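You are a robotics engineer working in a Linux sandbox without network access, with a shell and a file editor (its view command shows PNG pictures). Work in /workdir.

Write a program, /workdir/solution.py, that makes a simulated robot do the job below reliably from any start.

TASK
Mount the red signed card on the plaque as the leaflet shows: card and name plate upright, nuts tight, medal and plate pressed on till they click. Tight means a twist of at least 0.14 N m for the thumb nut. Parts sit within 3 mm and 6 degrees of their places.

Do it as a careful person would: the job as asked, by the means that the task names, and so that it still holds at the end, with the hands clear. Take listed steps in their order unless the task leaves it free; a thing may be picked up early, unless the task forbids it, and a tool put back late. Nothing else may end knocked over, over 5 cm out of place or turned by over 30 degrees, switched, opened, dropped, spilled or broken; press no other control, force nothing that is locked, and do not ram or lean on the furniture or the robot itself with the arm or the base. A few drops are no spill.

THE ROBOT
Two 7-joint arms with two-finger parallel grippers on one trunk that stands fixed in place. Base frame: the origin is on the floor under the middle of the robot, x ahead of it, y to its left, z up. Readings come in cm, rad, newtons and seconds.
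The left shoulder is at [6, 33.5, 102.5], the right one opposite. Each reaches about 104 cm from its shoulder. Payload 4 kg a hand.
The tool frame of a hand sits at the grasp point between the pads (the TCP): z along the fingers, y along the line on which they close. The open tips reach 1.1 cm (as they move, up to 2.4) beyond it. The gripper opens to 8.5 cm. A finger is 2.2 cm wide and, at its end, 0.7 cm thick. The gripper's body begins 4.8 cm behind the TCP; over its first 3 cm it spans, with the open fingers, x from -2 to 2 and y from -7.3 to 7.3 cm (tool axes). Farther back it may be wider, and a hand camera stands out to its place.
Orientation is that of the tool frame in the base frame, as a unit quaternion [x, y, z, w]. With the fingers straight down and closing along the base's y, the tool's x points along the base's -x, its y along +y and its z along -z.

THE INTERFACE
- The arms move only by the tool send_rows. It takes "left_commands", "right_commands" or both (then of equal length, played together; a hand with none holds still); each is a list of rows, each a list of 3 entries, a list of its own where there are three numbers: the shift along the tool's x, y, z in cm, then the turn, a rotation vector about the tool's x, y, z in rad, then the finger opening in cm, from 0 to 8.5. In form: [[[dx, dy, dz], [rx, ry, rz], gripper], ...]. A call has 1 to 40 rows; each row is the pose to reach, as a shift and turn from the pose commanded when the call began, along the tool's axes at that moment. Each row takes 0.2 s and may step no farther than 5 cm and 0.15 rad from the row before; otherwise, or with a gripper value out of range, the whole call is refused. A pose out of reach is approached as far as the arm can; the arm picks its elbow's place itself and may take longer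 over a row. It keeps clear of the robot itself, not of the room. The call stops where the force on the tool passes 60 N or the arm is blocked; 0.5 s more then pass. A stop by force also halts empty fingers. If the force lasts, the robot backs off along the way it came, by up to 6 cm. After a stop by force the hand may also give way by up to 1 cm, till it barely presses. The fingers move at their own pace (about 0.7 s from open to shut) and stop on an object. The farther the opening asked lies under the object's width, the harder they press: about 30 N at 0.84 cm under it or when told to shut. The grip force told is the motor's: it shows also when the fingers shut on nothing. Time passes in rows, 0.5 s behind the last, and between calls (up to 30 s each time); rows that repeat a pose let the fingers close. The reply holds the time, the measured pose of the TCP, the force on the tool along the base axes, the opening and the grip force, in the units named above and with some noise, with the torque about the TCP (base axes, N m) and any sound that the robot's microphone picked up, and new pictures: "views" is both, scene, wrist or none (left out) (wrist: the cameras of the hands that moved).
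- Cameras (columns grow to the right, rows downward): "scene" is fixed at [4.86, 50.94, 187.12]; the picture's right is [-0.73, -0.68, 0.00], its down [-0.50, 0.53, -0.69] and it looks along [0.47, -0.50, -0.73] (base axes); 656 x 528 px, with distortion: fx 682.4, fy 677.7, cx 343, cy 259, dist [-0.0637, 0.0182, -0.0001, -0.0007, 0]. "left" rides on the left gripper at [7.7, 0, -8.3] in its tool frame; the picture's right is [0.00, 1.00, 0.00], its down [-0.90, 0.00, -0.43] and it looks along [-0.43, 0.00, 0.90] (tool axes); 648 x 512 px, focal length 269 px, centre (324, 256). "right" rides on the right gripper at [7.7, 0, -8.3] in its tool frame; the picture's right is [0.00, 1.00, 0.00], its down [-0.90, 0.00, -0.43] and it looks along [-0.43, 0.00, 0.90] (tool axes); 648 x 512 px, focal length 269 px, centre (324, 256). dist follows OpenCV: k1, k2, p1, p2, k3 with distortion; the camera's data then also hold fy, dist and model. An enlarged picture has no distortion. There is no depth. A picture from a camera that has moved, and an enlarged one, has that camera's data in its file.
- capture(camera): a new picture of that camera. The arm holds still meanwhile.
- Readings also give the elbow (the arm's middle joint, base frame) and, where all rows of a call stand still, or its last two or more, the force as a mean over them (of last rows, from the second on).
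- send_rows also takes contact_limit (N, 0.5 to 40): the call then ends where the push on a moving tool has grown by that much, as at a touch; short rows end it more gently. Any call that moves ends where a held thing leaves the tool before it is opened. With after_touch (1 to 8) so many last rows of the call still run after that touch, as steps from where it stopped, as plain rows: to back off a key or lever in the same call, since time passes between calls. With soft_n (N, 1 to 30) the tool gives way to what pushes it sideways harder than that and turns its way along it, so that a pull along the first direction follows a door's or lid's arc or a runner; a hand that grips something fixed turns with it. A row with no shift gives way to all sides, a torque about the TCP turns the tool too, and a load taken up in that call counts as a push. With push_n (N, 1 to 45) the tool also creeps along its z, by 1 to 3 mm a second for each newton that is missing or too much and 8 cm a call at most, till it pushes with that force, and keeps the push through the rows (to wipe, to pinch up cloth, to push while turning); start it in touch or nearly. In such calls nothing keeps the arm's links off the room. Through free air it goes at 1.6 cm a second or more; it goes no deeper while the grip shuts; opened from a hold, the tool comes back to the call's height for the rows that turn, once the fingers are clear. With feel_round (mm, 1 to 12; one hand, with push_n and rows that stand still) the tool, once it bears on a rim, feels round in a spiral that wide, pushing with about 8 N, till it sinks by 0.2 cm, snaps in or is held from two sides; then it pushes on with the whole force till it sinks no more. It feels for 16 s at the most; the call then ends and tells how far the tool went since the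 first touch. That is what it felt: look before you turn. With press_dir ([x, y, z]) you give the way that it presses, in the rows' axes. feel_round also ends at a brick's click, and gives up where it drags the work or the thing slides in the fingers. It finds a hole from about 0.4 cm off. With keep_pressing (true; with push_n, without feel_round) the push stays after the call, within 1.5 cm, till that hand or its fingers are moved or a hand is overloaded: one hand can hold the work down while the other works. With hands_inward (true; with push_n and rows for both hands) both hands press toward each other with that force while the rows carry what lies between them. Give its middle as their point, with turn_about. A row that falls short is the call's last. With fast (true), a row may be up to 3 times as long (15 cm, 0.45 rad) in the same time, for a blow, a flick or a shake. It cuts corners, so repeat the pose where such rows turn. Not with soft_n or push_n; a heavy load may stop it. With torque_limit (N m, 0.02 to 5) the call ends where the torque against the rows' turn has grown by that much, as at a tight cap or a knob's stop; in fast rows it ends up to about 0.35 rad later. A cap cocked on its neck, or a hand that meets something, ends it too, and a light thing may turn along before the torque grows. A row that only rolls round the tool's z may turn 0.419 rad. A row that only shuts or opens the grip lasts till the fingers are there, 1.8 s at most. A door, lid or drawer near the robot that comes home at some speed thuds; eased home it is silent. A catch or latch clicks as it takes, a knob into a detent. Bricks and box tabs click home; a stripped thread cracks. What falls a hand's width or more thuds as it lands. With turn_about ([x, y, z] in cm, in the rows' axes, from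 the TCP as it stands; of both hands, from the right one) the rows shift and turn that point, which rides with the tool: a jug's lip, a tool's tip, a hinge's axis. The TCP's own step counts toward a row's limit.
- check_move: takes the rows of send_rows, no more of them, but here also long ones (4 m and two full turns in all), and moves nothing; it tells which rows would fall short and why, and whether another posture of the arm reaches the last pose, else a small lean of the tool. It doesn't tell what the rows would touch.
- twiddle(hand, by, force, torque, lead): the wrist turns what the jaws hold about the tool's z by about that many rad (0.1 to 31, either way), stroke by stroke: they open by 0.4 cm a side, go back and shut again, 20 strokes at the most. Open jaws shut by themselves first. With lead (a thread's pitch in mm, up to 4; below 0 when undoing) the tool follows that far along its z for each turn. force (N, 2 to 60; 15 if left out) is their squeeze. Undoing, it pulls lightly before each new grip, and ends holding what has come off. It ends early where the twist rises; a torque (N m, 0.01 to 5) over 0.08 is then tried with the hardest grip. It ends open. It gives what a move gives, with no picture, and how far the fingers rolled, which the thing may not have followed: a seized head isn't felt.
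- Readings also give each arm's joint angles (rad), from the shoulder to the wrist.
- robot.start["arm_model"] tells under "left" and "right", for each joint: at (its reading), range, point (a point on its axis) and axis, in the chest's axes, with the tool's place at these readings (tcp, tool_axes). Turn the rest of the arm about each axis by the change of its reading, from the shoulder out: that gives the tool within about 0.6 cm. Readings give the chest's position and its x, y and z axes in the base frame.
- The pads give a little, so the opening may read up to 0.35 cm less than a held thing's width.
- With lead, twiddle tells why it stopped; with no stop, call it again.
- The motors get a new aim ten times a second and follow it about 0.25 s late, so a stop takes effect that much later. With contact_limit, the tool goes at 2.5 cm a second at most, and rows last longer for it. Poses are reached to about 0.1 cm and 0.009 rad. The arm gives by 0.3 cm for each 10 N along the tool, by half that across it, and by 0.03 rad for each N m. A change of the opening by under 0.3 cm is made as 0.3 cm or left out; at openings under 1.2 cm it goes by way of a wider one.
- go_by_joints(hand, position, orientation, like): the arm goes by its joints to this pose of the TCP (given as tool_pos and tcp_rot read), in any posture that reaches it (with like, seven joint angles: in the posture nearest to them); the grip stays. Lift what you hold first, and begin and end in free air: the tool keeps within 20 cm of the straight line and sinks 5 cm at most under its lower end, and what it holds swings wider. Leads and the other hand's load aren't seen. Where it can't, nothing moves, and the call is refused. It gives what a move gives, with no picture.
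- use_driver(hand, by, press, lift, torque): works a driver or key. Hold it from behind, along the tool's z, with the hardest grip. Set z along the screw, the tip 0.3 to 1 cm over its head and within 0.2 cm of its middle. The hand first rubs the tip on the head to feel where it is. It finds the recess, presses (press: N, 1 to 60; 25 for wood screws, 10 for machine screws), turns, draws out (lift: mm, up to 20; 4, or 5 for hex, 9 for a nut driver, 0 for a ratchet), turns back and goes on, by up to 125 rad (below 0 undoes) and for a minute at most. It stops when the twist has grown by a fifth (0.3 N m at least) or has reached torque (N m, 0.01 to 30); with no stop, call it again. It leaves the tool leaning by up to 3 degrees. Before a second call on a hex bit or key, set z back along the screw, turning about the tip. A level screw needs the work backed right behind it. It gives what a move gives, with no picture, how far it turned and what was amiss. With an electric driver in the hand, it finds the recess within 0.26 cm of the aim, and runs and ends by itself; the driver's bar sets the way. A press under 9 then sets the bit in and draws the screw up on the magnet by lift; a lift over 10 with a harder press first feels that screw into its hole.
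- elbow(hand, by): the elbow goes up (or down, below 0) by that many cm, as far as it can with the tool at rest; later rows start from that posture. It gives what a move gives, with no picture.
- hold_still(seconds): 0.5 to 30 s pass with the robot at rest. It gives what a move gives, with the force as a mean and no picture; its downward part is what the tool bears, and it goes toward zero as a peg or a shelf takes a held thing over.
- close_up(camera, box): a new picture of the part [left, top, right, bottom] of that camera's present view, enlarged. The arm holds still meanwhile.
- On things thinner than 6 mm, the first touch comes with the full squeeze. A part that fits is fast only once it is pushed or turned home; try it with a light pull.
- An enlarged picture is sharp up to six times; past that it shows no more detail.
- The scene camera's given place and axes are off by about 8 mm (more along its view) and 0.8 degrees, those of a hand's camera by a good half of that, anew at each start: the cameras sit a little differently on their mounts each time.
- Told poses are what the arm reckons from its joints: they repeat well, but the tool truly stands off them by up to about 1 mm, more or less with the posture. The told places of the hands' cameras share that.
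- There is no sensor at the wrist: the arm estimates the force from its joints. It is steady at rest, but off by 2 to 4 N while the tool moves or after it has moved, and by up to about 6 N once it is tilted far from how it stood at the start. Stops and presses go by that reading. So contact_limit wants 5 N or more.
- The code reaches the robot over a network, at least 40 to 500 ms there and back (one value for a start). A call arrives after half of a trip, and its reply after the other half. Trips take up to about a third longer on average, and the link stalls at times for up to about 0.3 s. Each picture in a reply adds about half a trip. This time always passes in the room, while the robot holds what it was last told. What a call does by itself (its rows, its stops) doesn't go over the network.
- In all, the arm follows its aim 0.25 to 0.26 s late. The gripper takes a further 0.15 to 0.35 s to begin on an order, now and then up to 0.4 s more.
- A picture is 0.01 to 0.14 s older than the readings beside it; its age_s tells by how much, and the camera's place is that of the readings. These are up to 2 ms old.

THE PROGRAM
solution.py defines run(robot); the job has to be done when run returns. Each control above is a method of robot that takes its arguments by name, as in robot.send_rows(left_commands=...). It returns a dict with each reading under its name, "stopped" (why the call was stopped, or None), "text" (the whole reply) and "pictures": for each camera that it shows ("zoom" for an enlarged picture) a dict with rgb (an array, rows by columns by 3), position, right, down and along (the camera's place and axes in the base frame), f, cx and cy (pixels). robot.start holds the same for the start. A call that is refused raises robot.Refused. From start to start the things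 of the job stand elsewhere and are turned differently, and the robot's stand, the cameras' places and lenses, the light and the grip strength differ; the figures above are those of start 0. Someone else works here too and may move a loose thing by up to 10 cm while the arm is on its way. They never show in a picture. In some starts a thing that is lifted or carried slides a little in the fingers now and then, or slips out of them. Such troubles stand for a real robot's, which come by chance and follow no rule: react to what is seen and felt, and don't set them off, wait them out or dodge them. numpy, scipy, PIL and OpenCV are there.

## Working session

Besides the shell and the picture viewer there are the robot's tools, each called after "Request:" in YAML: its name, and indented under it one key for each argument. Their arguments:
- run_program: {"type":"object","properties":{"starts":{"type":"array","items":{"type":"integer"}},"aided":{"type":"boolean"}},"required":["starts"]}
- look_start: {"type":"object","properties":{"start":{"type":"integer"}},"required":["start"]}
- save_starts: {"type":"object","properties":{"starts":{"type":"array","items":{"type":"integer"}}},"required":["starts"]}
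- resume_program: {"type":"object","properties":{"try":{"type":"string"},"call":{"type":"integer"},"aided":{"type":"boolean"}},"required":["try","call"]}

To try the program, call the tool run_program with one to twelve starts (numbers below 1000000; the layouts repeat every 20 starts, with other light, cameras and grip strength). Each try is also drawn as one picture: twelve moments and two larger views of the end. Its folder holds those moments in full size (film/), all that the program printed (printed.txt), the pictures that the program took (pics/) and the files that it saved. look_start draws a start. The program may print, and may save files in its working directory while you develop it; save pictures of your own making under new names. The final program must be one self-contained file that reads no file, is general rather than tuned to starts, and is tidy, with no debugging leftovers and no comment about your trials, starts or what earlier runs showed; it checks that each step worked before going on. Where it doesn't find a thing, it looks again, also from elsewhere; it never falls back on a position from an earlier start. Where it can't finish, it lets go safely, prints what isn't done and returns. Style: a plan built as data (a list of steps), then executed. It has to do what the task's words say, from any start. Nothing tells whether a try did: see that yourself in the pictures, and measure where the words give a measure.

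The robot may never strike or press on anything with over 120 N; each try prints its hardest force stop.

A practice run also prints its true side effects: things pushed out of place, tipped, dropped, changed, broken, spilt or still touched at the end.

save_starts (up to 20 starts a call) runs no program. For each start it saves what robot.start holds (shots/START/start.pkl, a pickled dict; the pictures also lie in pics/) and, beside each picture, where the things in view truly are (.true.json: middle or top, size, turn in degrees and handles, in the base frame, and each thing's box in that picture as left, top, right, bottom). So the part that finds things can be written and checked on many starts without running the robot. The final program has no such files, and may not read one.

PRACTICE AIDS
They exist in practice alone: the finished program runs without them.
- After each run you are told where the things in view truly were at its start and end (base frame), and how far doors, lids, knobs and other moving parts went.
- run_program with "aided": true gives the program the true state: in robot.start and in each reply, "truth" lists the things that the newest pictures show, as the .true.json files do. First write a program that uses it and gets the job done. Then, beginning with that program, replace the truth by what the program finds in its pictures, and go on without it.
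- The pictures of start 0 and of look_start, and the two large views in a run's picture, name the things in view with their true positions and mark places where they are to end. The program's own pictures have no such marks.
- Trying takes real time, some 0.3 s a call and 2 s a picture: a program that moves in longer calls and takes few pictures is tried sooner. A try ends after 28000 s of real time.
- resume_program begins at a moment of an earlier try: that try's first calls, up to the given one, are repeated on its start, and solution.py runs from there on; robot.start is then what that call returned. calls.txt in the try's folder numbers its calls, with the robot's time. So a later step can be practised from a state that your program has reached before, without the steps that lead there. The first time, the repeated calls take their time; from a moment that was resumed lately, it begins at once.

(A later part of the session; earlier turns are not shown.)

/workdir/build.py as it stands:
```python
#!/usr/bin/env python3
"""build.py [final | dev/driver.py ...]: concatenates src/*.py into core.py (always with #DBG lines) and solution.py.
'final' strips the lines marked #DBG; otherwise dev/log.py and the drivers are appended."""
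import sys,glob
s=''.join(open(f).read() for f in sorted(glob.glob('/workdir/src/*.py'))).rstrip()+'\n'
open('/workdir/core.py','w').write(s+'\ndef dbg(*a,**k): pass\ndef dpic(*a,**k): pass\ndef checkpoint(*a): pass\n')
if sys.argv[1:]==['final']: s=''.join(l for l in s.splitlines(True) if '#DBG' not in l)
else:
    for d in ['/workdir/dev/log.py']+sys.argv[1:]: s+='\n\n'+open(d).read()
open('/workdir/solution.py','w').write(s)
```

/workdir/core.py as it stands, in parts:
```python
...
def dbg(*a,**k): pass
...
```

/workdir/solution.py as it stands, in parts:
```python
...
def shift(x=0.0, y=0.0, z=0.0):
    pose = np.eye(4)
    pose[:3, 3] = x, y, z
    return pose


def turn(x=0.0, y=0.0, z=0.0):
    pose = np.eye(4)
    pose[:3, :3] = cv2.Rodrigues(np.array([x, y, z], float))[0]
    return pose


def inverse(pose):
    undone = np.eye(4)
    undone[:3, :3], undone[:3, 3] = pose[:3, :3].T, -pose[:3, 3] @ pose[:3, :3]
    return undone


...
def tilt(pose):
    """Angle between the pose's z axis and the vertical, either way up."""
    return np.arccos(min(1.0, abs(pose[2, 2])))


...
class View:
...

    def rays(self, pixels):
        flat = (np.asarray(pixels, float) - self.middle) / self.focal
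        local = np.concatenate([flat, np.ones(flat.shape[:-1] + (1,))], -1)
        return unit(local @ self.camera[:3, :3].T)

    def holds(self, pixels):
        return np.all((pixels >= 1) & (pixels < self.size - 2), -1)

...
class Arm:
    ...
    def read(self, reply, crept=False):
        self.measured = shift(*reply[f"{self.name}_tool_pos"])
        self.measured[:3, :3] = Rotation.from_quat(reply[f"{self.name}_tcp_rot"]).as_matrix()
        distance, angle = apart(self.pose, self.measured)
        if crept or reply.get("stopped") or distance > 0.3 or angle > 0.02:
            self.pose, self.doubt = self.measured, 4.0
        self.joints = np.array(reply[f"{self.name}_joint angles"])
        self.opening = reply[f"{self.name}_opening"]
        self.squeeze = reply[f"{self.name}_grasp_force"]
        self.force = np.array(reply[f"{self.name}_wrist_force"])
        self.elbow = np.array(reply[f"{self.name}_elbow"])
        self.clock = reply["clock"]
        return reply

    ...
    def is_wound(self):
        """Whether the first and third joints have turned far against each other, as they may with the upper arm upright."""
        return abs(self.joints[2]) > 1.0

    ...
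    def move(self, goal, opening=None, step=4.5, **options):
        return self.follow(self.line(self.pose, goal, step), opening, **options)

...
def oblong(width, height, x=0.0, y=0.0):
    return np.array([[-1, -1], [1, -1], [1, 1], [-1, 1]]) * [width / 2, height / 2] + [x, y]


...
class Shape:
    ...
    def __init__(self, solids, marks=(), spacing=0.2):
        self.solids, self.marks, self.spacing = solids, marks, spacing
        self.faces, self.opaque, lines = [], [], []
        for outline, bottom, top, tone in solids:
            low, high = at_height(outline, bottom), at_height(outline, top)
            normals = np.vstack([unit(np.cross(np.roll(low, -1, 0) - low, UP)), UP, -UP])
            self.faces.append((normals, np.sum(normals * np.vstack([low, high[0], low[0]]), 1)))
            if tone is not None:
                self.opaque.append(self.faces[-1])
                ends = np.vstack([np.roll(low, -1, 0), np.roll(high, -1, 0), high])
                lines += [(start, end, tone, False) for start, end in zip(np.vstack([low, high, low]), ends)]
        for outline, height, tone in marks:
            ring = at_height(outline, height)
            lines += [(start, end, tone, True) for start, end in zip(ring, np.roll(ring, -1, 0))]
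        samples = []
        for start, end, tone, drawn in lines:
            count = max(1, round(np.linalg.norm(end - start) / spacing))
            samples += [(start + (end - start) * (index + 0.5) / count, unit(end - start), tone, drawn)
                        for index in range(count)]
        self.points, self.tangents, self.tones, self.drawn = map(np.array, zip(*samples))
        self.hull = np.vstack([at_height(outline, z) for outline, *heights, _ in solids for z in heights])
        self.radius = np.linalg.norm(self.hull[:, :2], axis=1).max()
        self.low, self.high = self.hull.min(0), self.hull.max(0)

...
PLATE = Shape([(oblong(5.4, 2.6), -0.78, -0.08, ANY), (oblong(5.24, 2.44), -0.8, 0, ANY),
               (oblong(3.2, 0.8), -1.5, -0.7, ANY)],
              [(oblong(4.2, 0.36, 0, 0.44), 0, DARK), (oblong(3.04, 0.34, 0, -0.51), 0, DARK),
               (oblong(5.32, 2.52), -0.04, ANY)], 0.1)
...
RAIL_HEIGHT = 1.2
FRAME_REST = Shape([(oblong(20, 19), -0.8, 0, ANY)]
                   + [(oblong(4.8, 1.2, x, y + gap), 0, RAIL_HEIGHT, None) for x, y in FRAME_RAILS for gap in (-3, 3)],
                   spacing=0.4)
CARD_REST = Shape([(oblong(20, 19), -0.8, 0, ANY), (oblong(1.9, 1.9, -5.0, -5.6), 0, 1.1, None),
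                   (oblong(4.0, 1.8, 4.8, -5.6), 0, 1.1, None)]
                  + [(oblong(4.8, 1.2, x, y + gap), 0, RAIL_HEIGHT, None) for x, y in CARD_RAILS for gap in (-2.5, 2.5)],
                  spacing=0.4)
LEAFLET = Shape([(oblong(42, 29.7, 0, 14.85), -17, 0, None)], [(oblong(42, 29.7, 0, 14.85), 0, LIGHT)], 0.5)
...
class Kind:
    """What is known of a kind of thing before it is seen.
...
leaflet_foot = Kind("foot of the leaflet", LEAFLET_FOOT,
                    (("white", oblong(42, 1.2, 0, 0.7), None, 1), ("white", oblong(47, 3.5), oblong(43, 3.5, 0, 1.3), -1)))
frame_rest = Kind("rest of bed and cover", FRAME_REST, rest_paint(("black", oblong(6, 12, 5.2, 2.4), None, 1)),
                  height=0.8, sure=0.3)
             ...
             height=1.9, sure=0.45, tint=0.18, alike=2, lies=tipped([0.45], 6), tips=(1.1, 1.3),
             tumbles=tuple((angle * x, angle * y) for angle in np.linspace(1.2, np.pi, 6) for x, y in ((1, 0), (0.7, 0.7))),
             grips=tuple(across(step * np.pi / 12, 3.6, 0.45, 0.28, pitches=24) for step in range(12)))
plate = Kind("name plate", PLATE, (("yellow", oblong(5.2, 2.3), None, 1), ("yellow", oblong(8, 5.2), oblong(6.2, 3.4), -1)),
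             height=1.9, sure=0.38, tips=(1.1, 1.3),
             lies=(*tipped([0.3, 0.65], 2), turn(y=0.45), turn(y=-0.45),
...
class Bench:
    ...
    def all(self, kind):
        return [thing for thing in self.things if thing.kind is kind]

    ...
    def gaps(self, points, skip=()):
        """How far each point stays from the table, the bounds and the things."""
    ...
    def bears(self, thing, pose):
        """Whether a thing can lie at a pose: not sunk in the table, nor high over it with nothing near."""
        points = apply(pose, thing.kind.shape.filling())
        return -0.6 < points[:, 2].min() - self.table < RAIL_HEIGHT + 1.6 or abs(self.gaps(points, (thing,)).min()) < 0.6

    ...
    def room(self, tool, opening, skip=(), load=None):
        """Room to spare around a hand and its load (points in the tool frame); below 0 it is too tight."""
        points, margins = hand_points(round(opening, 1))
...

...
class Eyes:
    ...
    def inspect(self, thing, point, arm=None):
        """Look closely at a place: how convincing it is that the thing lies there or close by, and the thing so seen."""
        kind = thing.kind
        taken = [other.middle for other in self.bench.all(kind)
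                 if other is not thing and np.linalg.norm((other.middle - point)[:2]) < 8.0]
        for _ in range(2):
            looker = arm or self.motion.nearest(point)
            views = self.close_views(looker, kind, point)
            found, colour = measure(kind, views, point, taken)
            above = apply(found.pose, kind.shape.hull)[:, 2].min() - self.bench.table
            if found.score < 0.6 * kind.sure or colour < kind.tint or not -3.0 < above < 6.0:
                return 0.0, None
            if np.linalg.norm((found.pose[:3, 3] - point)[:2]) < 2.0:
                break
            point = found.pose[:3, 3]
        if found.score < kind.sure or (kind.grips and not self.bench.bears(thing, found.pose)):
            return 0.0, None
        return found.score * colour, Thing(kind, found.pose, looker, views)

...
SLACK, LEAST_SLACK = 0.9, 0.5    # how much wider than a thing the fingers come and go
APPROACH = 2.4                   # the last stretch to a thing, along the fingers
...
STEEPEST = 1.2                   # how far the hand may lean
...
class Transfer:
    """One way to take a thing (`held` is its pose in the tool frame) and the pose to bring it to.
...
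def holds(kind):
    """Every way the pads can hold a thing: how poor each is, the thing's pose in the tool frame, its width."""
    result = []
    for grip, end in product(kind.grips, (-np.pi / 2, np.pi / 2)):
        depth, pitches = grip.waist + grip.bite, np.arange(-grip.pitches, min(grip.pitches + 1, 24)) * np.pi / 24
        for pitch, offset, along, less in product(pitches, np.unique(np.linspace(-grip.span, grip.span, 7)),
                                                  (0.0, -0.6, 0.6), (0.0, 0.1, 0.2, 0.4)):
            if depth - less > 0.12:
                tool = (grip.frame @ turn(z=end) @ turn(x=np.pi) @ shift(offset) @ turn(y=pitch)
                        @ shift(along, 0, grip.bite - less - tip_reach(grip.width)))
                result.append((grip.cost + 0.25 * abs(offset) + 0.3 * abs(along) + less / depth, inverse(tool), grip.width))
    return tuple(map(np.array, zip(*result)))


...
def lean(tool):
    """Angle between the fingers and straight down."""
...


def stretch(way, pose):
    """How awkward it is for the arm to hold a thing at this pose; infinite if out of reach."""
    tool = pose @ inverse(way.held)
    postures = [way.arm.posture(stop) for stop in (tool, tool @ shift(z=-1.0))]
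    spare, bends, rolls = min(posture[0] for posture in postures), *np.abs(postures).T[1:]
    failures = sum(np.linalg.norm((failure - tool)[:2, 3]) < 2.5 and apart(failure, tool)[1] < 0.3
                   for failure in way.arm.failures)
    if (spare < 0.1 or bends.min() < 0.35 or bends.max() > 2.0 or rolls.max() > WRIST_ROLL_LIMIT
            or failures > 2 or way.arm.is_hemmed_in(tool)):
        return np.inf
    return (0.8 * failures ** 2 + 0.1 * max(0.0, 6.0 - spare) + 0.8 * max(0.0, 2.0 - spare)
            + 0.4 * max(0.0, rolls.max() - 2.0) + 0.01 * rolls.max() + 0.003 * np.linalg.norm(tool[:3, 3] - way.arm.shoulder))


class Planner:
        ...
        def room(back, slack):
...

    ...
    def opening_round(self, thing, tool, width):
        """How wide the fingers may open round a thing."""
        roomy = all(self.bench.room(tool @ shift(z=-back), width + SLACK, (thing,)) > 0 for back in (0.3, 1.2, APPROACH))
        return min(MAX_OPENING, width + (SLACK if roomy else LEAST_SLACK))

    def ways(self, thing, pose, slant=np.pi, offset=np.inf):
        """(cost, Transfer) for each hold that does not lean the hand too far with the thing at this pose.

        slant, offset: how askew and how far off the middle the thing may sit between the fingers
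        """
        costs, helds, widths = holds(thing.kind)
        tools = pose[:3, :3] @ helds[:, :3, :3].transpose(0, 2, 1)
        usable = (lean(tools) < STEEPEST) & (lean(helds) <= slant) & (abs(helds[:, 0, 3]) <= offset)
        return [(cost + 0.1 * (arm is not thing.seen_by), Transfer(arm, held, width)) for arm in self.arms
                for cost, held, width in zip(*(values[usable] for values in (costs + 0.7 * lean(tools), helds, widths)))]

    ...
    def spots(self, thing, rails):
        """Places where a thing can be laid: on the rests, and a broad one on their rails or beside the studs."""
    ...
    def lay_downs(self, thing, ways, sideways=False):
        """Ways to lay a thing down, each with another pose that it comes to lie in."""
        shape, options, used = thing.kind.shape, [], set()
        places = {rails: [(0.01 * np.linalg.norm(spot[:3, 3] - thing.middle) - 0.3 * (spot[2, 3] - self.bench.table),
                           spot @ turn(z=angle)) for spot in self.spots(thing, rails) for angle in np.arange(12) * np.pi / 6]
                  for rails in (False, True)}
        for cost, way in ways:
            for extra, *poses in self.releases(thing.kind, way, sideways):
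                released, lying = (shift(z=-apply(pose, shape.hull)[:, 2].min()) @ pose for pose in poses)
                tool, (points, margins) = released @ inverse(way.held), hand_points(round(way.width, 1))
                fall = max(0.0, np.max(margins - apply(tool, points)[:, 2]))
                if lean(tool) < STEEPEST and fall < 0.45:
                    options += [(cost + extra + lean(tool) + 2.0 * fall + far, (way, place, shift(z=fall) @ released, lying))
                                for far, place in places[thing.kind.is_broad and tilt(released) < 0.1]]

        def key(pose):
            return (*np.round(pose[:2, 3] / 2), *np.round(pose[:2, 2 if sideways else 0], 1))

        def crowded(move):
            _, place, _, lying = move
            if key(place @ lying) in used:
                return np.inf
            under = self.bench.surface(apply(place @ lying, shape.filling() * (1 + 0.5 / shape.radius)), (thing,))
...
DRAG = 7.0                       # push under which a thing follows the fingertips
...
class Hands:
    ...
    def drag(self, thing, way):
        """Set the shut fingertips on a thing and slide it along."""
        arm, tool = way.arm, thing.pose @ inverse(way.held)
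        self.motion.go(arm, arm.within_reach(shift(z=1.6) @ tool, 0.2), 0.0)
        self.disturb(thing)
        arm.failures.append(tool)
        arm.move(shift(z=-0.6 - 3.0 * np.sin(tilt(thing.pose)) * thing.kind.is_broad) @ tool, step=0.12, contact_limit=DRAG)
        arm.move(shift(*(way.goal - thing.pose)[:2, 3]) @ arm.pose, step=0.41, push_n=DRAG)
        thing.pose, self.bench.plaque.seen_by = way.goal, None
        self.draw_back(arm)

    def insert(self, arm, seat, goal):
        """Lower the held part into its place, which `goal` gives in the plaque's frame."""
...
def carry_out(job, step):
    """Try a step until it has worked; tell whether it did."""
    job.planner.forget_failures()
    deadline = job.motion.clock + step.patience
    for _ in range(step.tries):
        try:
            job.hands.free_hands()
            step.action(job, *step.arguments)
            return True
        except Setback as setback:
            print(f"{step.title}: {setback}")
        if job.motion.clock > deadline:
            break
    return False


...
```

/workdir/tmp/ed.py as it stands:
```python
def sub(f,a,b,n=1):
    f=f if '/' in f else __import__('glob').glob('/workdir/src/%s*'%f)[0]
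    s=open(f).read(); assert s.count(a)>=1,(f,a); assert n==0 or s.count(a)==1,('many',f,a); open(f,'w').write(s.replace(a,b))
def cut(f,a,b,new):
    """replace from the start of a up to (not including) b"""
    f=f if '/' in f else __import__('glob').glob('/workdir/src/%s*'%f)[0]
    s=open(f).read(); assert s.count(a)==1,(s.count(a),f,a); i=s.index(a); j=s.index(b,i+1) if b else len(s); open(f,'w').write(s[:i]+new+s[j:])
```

```bash
cd /workdir; python3 - <<'E'
import sys; sys.path.insert(0,'tmp')
from ed import *
sub('20','''        """Whether the first and third joints have turned far against each other, as they may with the upper arm upright."""''',
'''        """Whether the first and third joints have turned far against each other, as an upright upper arm lets them."""''')
cut('20','    def rays(self, pixels):','    def holds(self, pixels):','')
sub('20','''        self.force = np.array(reply[f"{self.name}_wrist_force"])
''','''        self.force = np.array(reply[f"{self.name}_wrist_force"])  #DBG
''')
sub('30','''        self.solids, self.marks, self.spacing = solids, marks, spacing
        self.faces, self.opaque, lines = [], [], []
''','''        self.solids, self.marks = solids, marks  #DBG
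        self.spacing, self.faces, self.opaque, lines = spacing, [], [], []
''')
sub('3','''                  + [(oblong(4.8, 1.2, x, y + gap), 0, RAIL_HEIGHT, None) for x, y in CARD_RAILS for gap in (-2.5, 2.5)],
                  spacing=0.4)''','''                  + [(oblong(4.8, 1.2, x, y + gap), 0, RAIL_HEIGHT, None)
                     for x, y in CARD_RAILS for gap in (-2.5, 2.5)], spacing=0.4)''') if False else None
import glob
def anysub(a,b):
    fs=[f for f in sorted(glob.glob('/workdir/src/*.py')) if a in open(f).read()]
    assert len(fs)==1,(a,fs); sub(fs[0],a,b)
anysub('''                  + [(oblong(4.8, 1.2, x, y + gap), 0, RAIL_HEIGHT, None) for x, y in CARD_RAILS for gap in (-2.5, 2.5)],
                  spacing=0.4)''','''                  + [(oblong(4.8, 1.2, x, y + gap), 0, RAIL_HEIGHT, None)
                     for x, y in CARD_RAILS for gap in (-2.5, 2.5)], spacing=0.4)''')
anysub('''                    (("white", oblong(42, 1.2, 0, 0.7), None, 1), ("white", oblong(47, 3.5), oblong(43, 3.5, 0, 1.3), -1)))''',
'''                    (("white", oblong(42, 1.2, 0, 0.7), None, 1),
                     ("white", oblong(47, 3.5), oblong(43, 3.5, 0, 1.3), -1)))''')
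anysub('''             tumbles=tuple((angle * x, angle * y) for angle in np.linspace(1.2, np.pi, 6) for x, y in ((1, 0), (0.7, 0.7))),''',
'''             tumbles=tuple((angle * x, angle * y)
                           for angle in np.linspace(1.2, np.pi, 6) for x, y in ((1, 0), (0.7, 0.7))),''')
anysub('''plate = Kind("name plate", PLATE, (("yellow", oblong(5.2, 2.3), None, 1), ("yellow", oblong(8, 5.2), oblong(6.2, 3.4), -1)),''',
'''plate = Kind("name plate", PLATE,
             (("yellow", oblong(5.2, 2.3), None, 1), ("yellow", oblong(8, 5.2), oblong(6.2, 3.4), -1)),''')
anysub('''        return -0.6 < points[:, 2].min() - self.table < RAIL_HEIGHT + 1.6 or abs(self.gaps(points, (thing,)).min()) < 0.6''',
'''        lowest = points[:, 2].min() - self.table
        return -0.6 < lowest < RAIL_HEIGHT + 1.6 or abs(self.gaps(points, (thing,)).min()) < 0.6''')
anysub('''"""Look closely at a place: how convincing it is that the thing lies there or close by, and the thing so seen."""''',
'''"""Look closely at a place: how convincing it is that the thing lies about there, and the thing so seen."""''')
anysub('''                result.append((grip.cost + 0.25 * abs(offset) + 0.3 * abs(along) + less / depth, inverse(tool), grip.width))''',
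'''                cost = grip.cost + 0.25 * abs(offset) + 0.3 * abs(along) + less / depth
                result.append((cost, inverse(tool), grip.width))''')
anysub('''            + 0.4 * max(0.0, rolls.max() - 2.0) + 0.01 * rolls.max() + 0.003 * np.linalg.norm(tool[:3, 3] - way.arm.shoulder))''',
'''            + 0.4 * max(0.0, rolls.max() - 2.0) + 0.01 * rolls.max()
            + 0.003 * np.linalg.norm(tool[:3, 3] - way.arm.shoulder))''')
anysub('''        roomy = all(self.bench.room(tool @ shift(z=-back), width + SLACK, (thing,)) > 0 for back in (0.3, 1.2, APPROACH))''',
'''        roomy = all(self.bench.room(tool @ shift(z=-back), width + SLACK, (thing,)) > 0
                    for back in (0.3, 1.2, APPROACH))''')
anysub('''        tools = pose[:3, :3] @ helds[:, :3, :3].transpose(0, 2, 1)
        usable = (lean(tools) < STEEPEST) & (lean(helds) <= slant) & (abs(helds[:, 0, 3]) <= offset)
        return [(cost + 0.1 * (arm is not thing.seen_by), Transfer(arm, held, width)) for arm in self.arms
                for cost, held, width in zip(*(values[usable] for values in (costs + 0.7 * lean(tools), helds, widths)))]''',
'''        leans = lean(pose[:3, :3] @ helds[:, :3, :3].transpose(0, 2, 1))
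        usable = (leans < STEEPEST) & (lean(helds) <= slant) & (abs(helds[:, 0, 3]) <= offset)
        return [(cost + 0.1 * (arm is not thing.seen_by), Transfer(arm, held, width)) for arm in self.arms
                for cost, held, width in zip((costs + 0.7 * leans)[usable], helds[usable], widths[usable])]''')
anysub('''                           spot @ turn(z=angle)) for spot in self.spots(thing, rails) for angle in np.arange(12) * np.pi / 6]''',
'''                           spot @ turn(z=angle))
                          for spot in self.spots(thing, rails) for angle in np.arange(12) * np.pi / 6]''')
anysub('''                    options += [(cost + extra + lean(tool) + 2.0 * fall + far, (way, place, shift(z=fall) @ released, lying))
''','''                    options += [(cost + extra + lean(tool) + 2.0 * fall + far,
                                 (way, place, shift(z=fall) @ released, lying))
''')
anysub('''        arm.move(shift(z=-0.6 - 3.0 * np.sin(tilt(thing.pose)) * thing.kind.is_broad) @ tool, step=0.12, contact_limit=DRAG)''',
'''        sink = 0.6 + 3.0 * np.sin(tilt(thing.pose)) * thing.kind.is_broad
        arm.move(shift(z=-sink) @ tool, step=0.12, contact_limit=DRAG)''')
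anysub('''    """Try a step until it has worked; tell whether it did."""''','''    """Try a step until it has worked; tell whether it did. A fit that breaks down counts as a setback."""''')
anysub('''        except Setback as setback:
            dbg('SETBACK', setback)  #DBG''','''        except (Setback, ValueError) as setback:
            dbg('SETBACK', setback)  #DBG''')
E
./build.py final; python3 tmp/lint.py; awk 'length>120{print FNR": "$0}' solution.py; python3 -c "import solution; print(len(solution.PLAN))"; cat tmp/t_plan.py | head -30; diff -r src /tmp/src_023 | head -120
```

```text
unused local measure_at own
13
"""offline: planner on the true layouts"""
from viz import *
from truth import start
from types import SimpleNamespace as NS
for s in [int(a) for a in sys.argv[1:]] or range(20):
    T=truths(40+s); g=lambda n:sorted([t for t in T if t['name']==n],key=lambda t:t['centre'][1])
    st=start(s); job=Job(NS(start=st)); B=job.bench; B.table=93.
    def add(k,t,dz):
        p=shift(*t['centre'])@turn(z=np.radians(t['yaw']))@turn(x=np.radians(t['tilt']))@shift(z=dz); B.things.append(Thing(k,p))
    add(plaque,g('walnut plaque')[0],-.1)
    lf=g('card plaque leaflet'); c=lf[0]['centre'] if lf else [B.plaque.pose[0,3]+23,5]
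    B.things.append(Thing(leaflet,shift(c[0]-9.65,c[1],93)@turn(z=-np.pi/2)@turn(x=1.1)))
    R=g('parts rest')
    if len(R)<2: print(s,'rests',len(R)); R=[dict(centre=[g('signed card')[0]['centre'][0]-4,g('signed card')[0]['centre'][1]+5.2,94],yaw=-90,tilt=0),dict(centre=[g('card bed')[0]['centre'][0]-2.4,g('card bed')[0]['centre'][1]+5.2,94],yaw=-90,tilt=0)]
    add(card_rest,R[0],-.2); add(frame_rest,R[1],-.2)
    add(card,g('signed card')[0],.2); add(other_card,g('signed card')[1],.2)
    for n in('card bed','acrylic cover','thumb nut','football medal','name plate'):
        for t in g(n): add(KN[n][0],t,KN[n][1])
    B.keep_off_walls(job.motion.arms[1].shoulder); out=[]; t0=time.time()
    for step in PLAN[3:-1]:
        seat=step.arguments[0]; th=job.part_for(seat); o=th.kind.name.split()[-1]+':'
        for _ in range(4):
            try: w=job.planner.next_transfer(th,job.place_of(seat))
            except Setback:
                o+='FAIL'; P=job.planner; pk=P.picks(th,th.pose); print('fail',th.middle,len(pk),[(w.arm.name[0],round(np.degrees(lean(w.held)))) for c,w in pk][:30])
                for w,r in islice(P.lay_downs(th,pk,th.pose[2,2]<-.5),12): print('  ',w.arm.name,r[:3,3],r[:3,2],len(P.picks(th,r)),sorted({(v.arm.name[0],round(np.degrees(lean(v.held)))) for c,v in P.picks(th,r)})[:3])
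                break
            a,b=(np.degrees(lean(p@inverse(w.held))) for p in(th.pose,w.goal))
            o+=w.arm.name[0].upper()+('(%.0f,%.0f)'%(a,b) if max(a,b)>1 else '')
            if w.final: break
diff -r src/20_arm.py /tmp/src_023/20_arm.py
63a64,68
>     def rays(self, pixels):
>         flat = (np.asarray(pixels, float) - self.middle) / self.focal
>         local = np.concatenate([flat, np.ones(flat.shape[:-1] + (1,))], -1)
>         return unit(local @ self.camera[:3, :3].T)
> 
144c149
<         self.force = np.array(reply[f"{self.name}_wrist_force"])  #DBG
---
>         self.force = np.array(reply[f"{self.name}_wrist_force"])
160c165
<         """Whether the first and third joints have turned far against each other, as an upright upper arm lets them."""
---
>         """Whether the first and third joints have turned far against each other, as they may with the upper arm upright."""
diff -r src/30_shapes.py /tmp/src_023/30_shapes.py
30,31c30,31
<         self.solids, self.marks = solids, marks  #DBG
<         self.spacing, self.faces, self.opaque, lines = spacing, [], [], []
---
>         self.solids, self.marks, self.spacing = solids, marks, spacing
>         self.faces, self.opaque, lines = [], [], []
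139,140c139,140
<                   + [(oblong(4.8, 1.2, x, y + gap), 0, RAIL_HEIGHT, None)
<                      for x, y in CARD_RAILS for gap in (-2.5, 2.5)], spacing=0.4)
---
>                   + [(oblong(4.8, 1.2, x, y + gap), 0, RAIL_HEIGHT, None) for x, y in CARD_RAILS for gap in (-2.5, 2.5)],
>                   spacing=0.4)
diff -r src/35_kinds.py /tmp/src_023/35_kinds.py
79,80c79
<                     (("white", oblong(42, 1.2, 0, 0.7), None, 1),
<                      ("white", oblong(47, 3.5), oblong(43, 3.5, 0, 1.3), -1)))
---
>                     (("white", oblong(42, 1.2, 0, 0.7), None, 1), ("white", oblong(47, 3.5), oblong(43, 3.5, 0, 1.3), -1)))
103,104c102
<              tumbles=tuple((angle * x, angle * y)
<                            for angle in np.linspace(1.2, np.pi, 6) for x, y in ((1, 0), (0.7, 0.7))),
---
>              tumbles=tuple((angle * x, angle * y) for angle in np.linspace(1.2, np.pi, 6) for x, y in ((1, 0), (0.7, 0.7))),
106,107c104
< plate = Kind("name plate", PLATE,
<              (("yellow", oblong(5.2, 2.3), None, 1), ("yellow", oblong(8, 5.2), oblong(6.2, 3.4), -1)),
---
> plate = Kind("name plate", PLATE, (("yellow", oblong(5.2, 2.3), None, 1), ("yellow", oblong(8, 5.2), oblong(6.2, 3.4), -1)),
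diff -r src/60_bench.py /tmp/src_023/60_bench.py
91,92c91
<         lowest = points[:, 2].min() - self.table
<         return -0.6 < lowest < RAIL_HEIGHT + 1.6 or abs(self.gaps(points, (thing,)).min()) < 0.6
---
>         return -0.6 < points[:, 2].min() - self.table < RAIL_HEIGHT + 1.6 or abs(self.gaps(points, (thing,)).min()) < 0.6
diff -r src/70_eyes.py /tmp/src_023/70_eyes.py
128c128
<         """Look closely at a place: how convincing it is that the thing lies about there, and the thing so seen."""
---
>         """Look closely at a place: how convincing it is that the thing lies there or close by, and the thing so seen."""
diff -r src/80_grasps.py /tmp/src_023/80_grasps.py
37,38c37
<                 cost = grip.cost + 0.25 * abs(offset) + 0.3 * abs(along) + less / depth
<                 result.append((cost, inverse(tool), grip.width))
---
>                 result.append((grip.cost + 0.25 * abs(offset) + 0.3 * abs(along) + less / depth, inverse(tool), grip.width))
74,75c73
<             + 0.4 * max(0.0, rolls.max() - 2.0) + 0.01 * rolls.max()
<             + 0.003 * np.linalg.norm(tool[:3, 3] - way.arm.shoulder))
---
>             + 0.4 * max(0.0, rolls.max() - 2.0) + 0.01 * rolls.max() + 0.003 * np.linalg.norm(tool[:3, 3] - way.arm.shoulder))
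102,103c100
<         roomy = all(self.bench.room(tool @ shift(z=-back), width + SLACK, (thing,)) > 0
<                     for back in (0.3, 1.2, APPROACH))
---
>         roomy = all(self.bench.room(tool @ shift(z=-back), width + SLACK, (thing,)) > 0 for back in (0.3, 1.2, APPROACH))
112,113c109,110
<         leans = lean(pose[:3, :3] @ helds[:, :3, :3].transpose(0, 2, 1))
<         usable = (leans < STEEPEST) & (lean(helds) <= slant) & (abs(helds[:, 0, 3]) <= offset)
---
>         tools = pose[:3, :3] @ helds[:, :3, :3].transpose(0, 2, 1)
>         usable = (lean(tools) < STEEPEST) & (lean(helds) <= slant) & (abs(helds[:, 0, 3]) <= offset)
115c112
<                 for cost, held, width in zip((costs + 0.7 * leans)[usable], helds[usable], widths[usable])]
---
>                 for cost, held, width in zip(*(values[usable] for values in (costs + 0.7 * lean(tools), helds, widths)))]
156,157c153
<                            spot @ turn(z=angle))
<                           for spot in self.spots(thing, rails) for angle in np.arange(12) * np.pi / 6]
---
>                            spot @ turn(z=angle)) for spot in self.spots(thing, rails) for angle in np.arange(12) * np.pi / 6]
165,166c161
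<                     options += [(cost + extra + lean(tool) + 2.0 * fall + far,
<                                  (way, place, shift(z=fall) @ released, lying))
---
>                     options += [(cost + extra + lean(tool) + 2.0 * fall + far, (way, place, shift(z=fall) @ released, lying))
diff -r src/90_hands.py /tmp/src_023/90_hands.py
117,118c117
<         sink = 0.6 + 3.0 * np.sin(tilt(thing.pose)) * thing.kind.is_broad
<         arm.move(shift(z=-sink) @ tool, step=0.12, contact_limit=DRAG)
---
>         arm.move(shift(z=-0.6 - 3.0 * np.sin(tilt(thing.pose)) * thing.kind.is_broad) @ tool, step=0.12, contact_limit=DRAG)
diff -r src/95_job.py /tmp/src_023/95_job.py
76,77d75
<             if self.is_begun(thing, seat) and board.seen_by is not thing.seen_by:
<                 self.eyes.locate_plaque(thing.seen_by)
177c175
<     """Try a step until it has worked; tell whether it did. A fit that breaks down counts as a setback."""
---
>     """Try a step until it has worked; tell whether it did."""
186c184
<         except (Setback, ValueError) as setback:
---
>         except Setback as setback:
```

```bash
cd /workdir; rm -rf /tmp/src_024; cp -r src /tmp/src_024; ./build.py final; cp solution.py /tmp/solution_024.py; df -h /workdir | tail -1; du -sh runs
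```

```text
/dev/vda        252G   36G   47G  44% /
33G	runs
```

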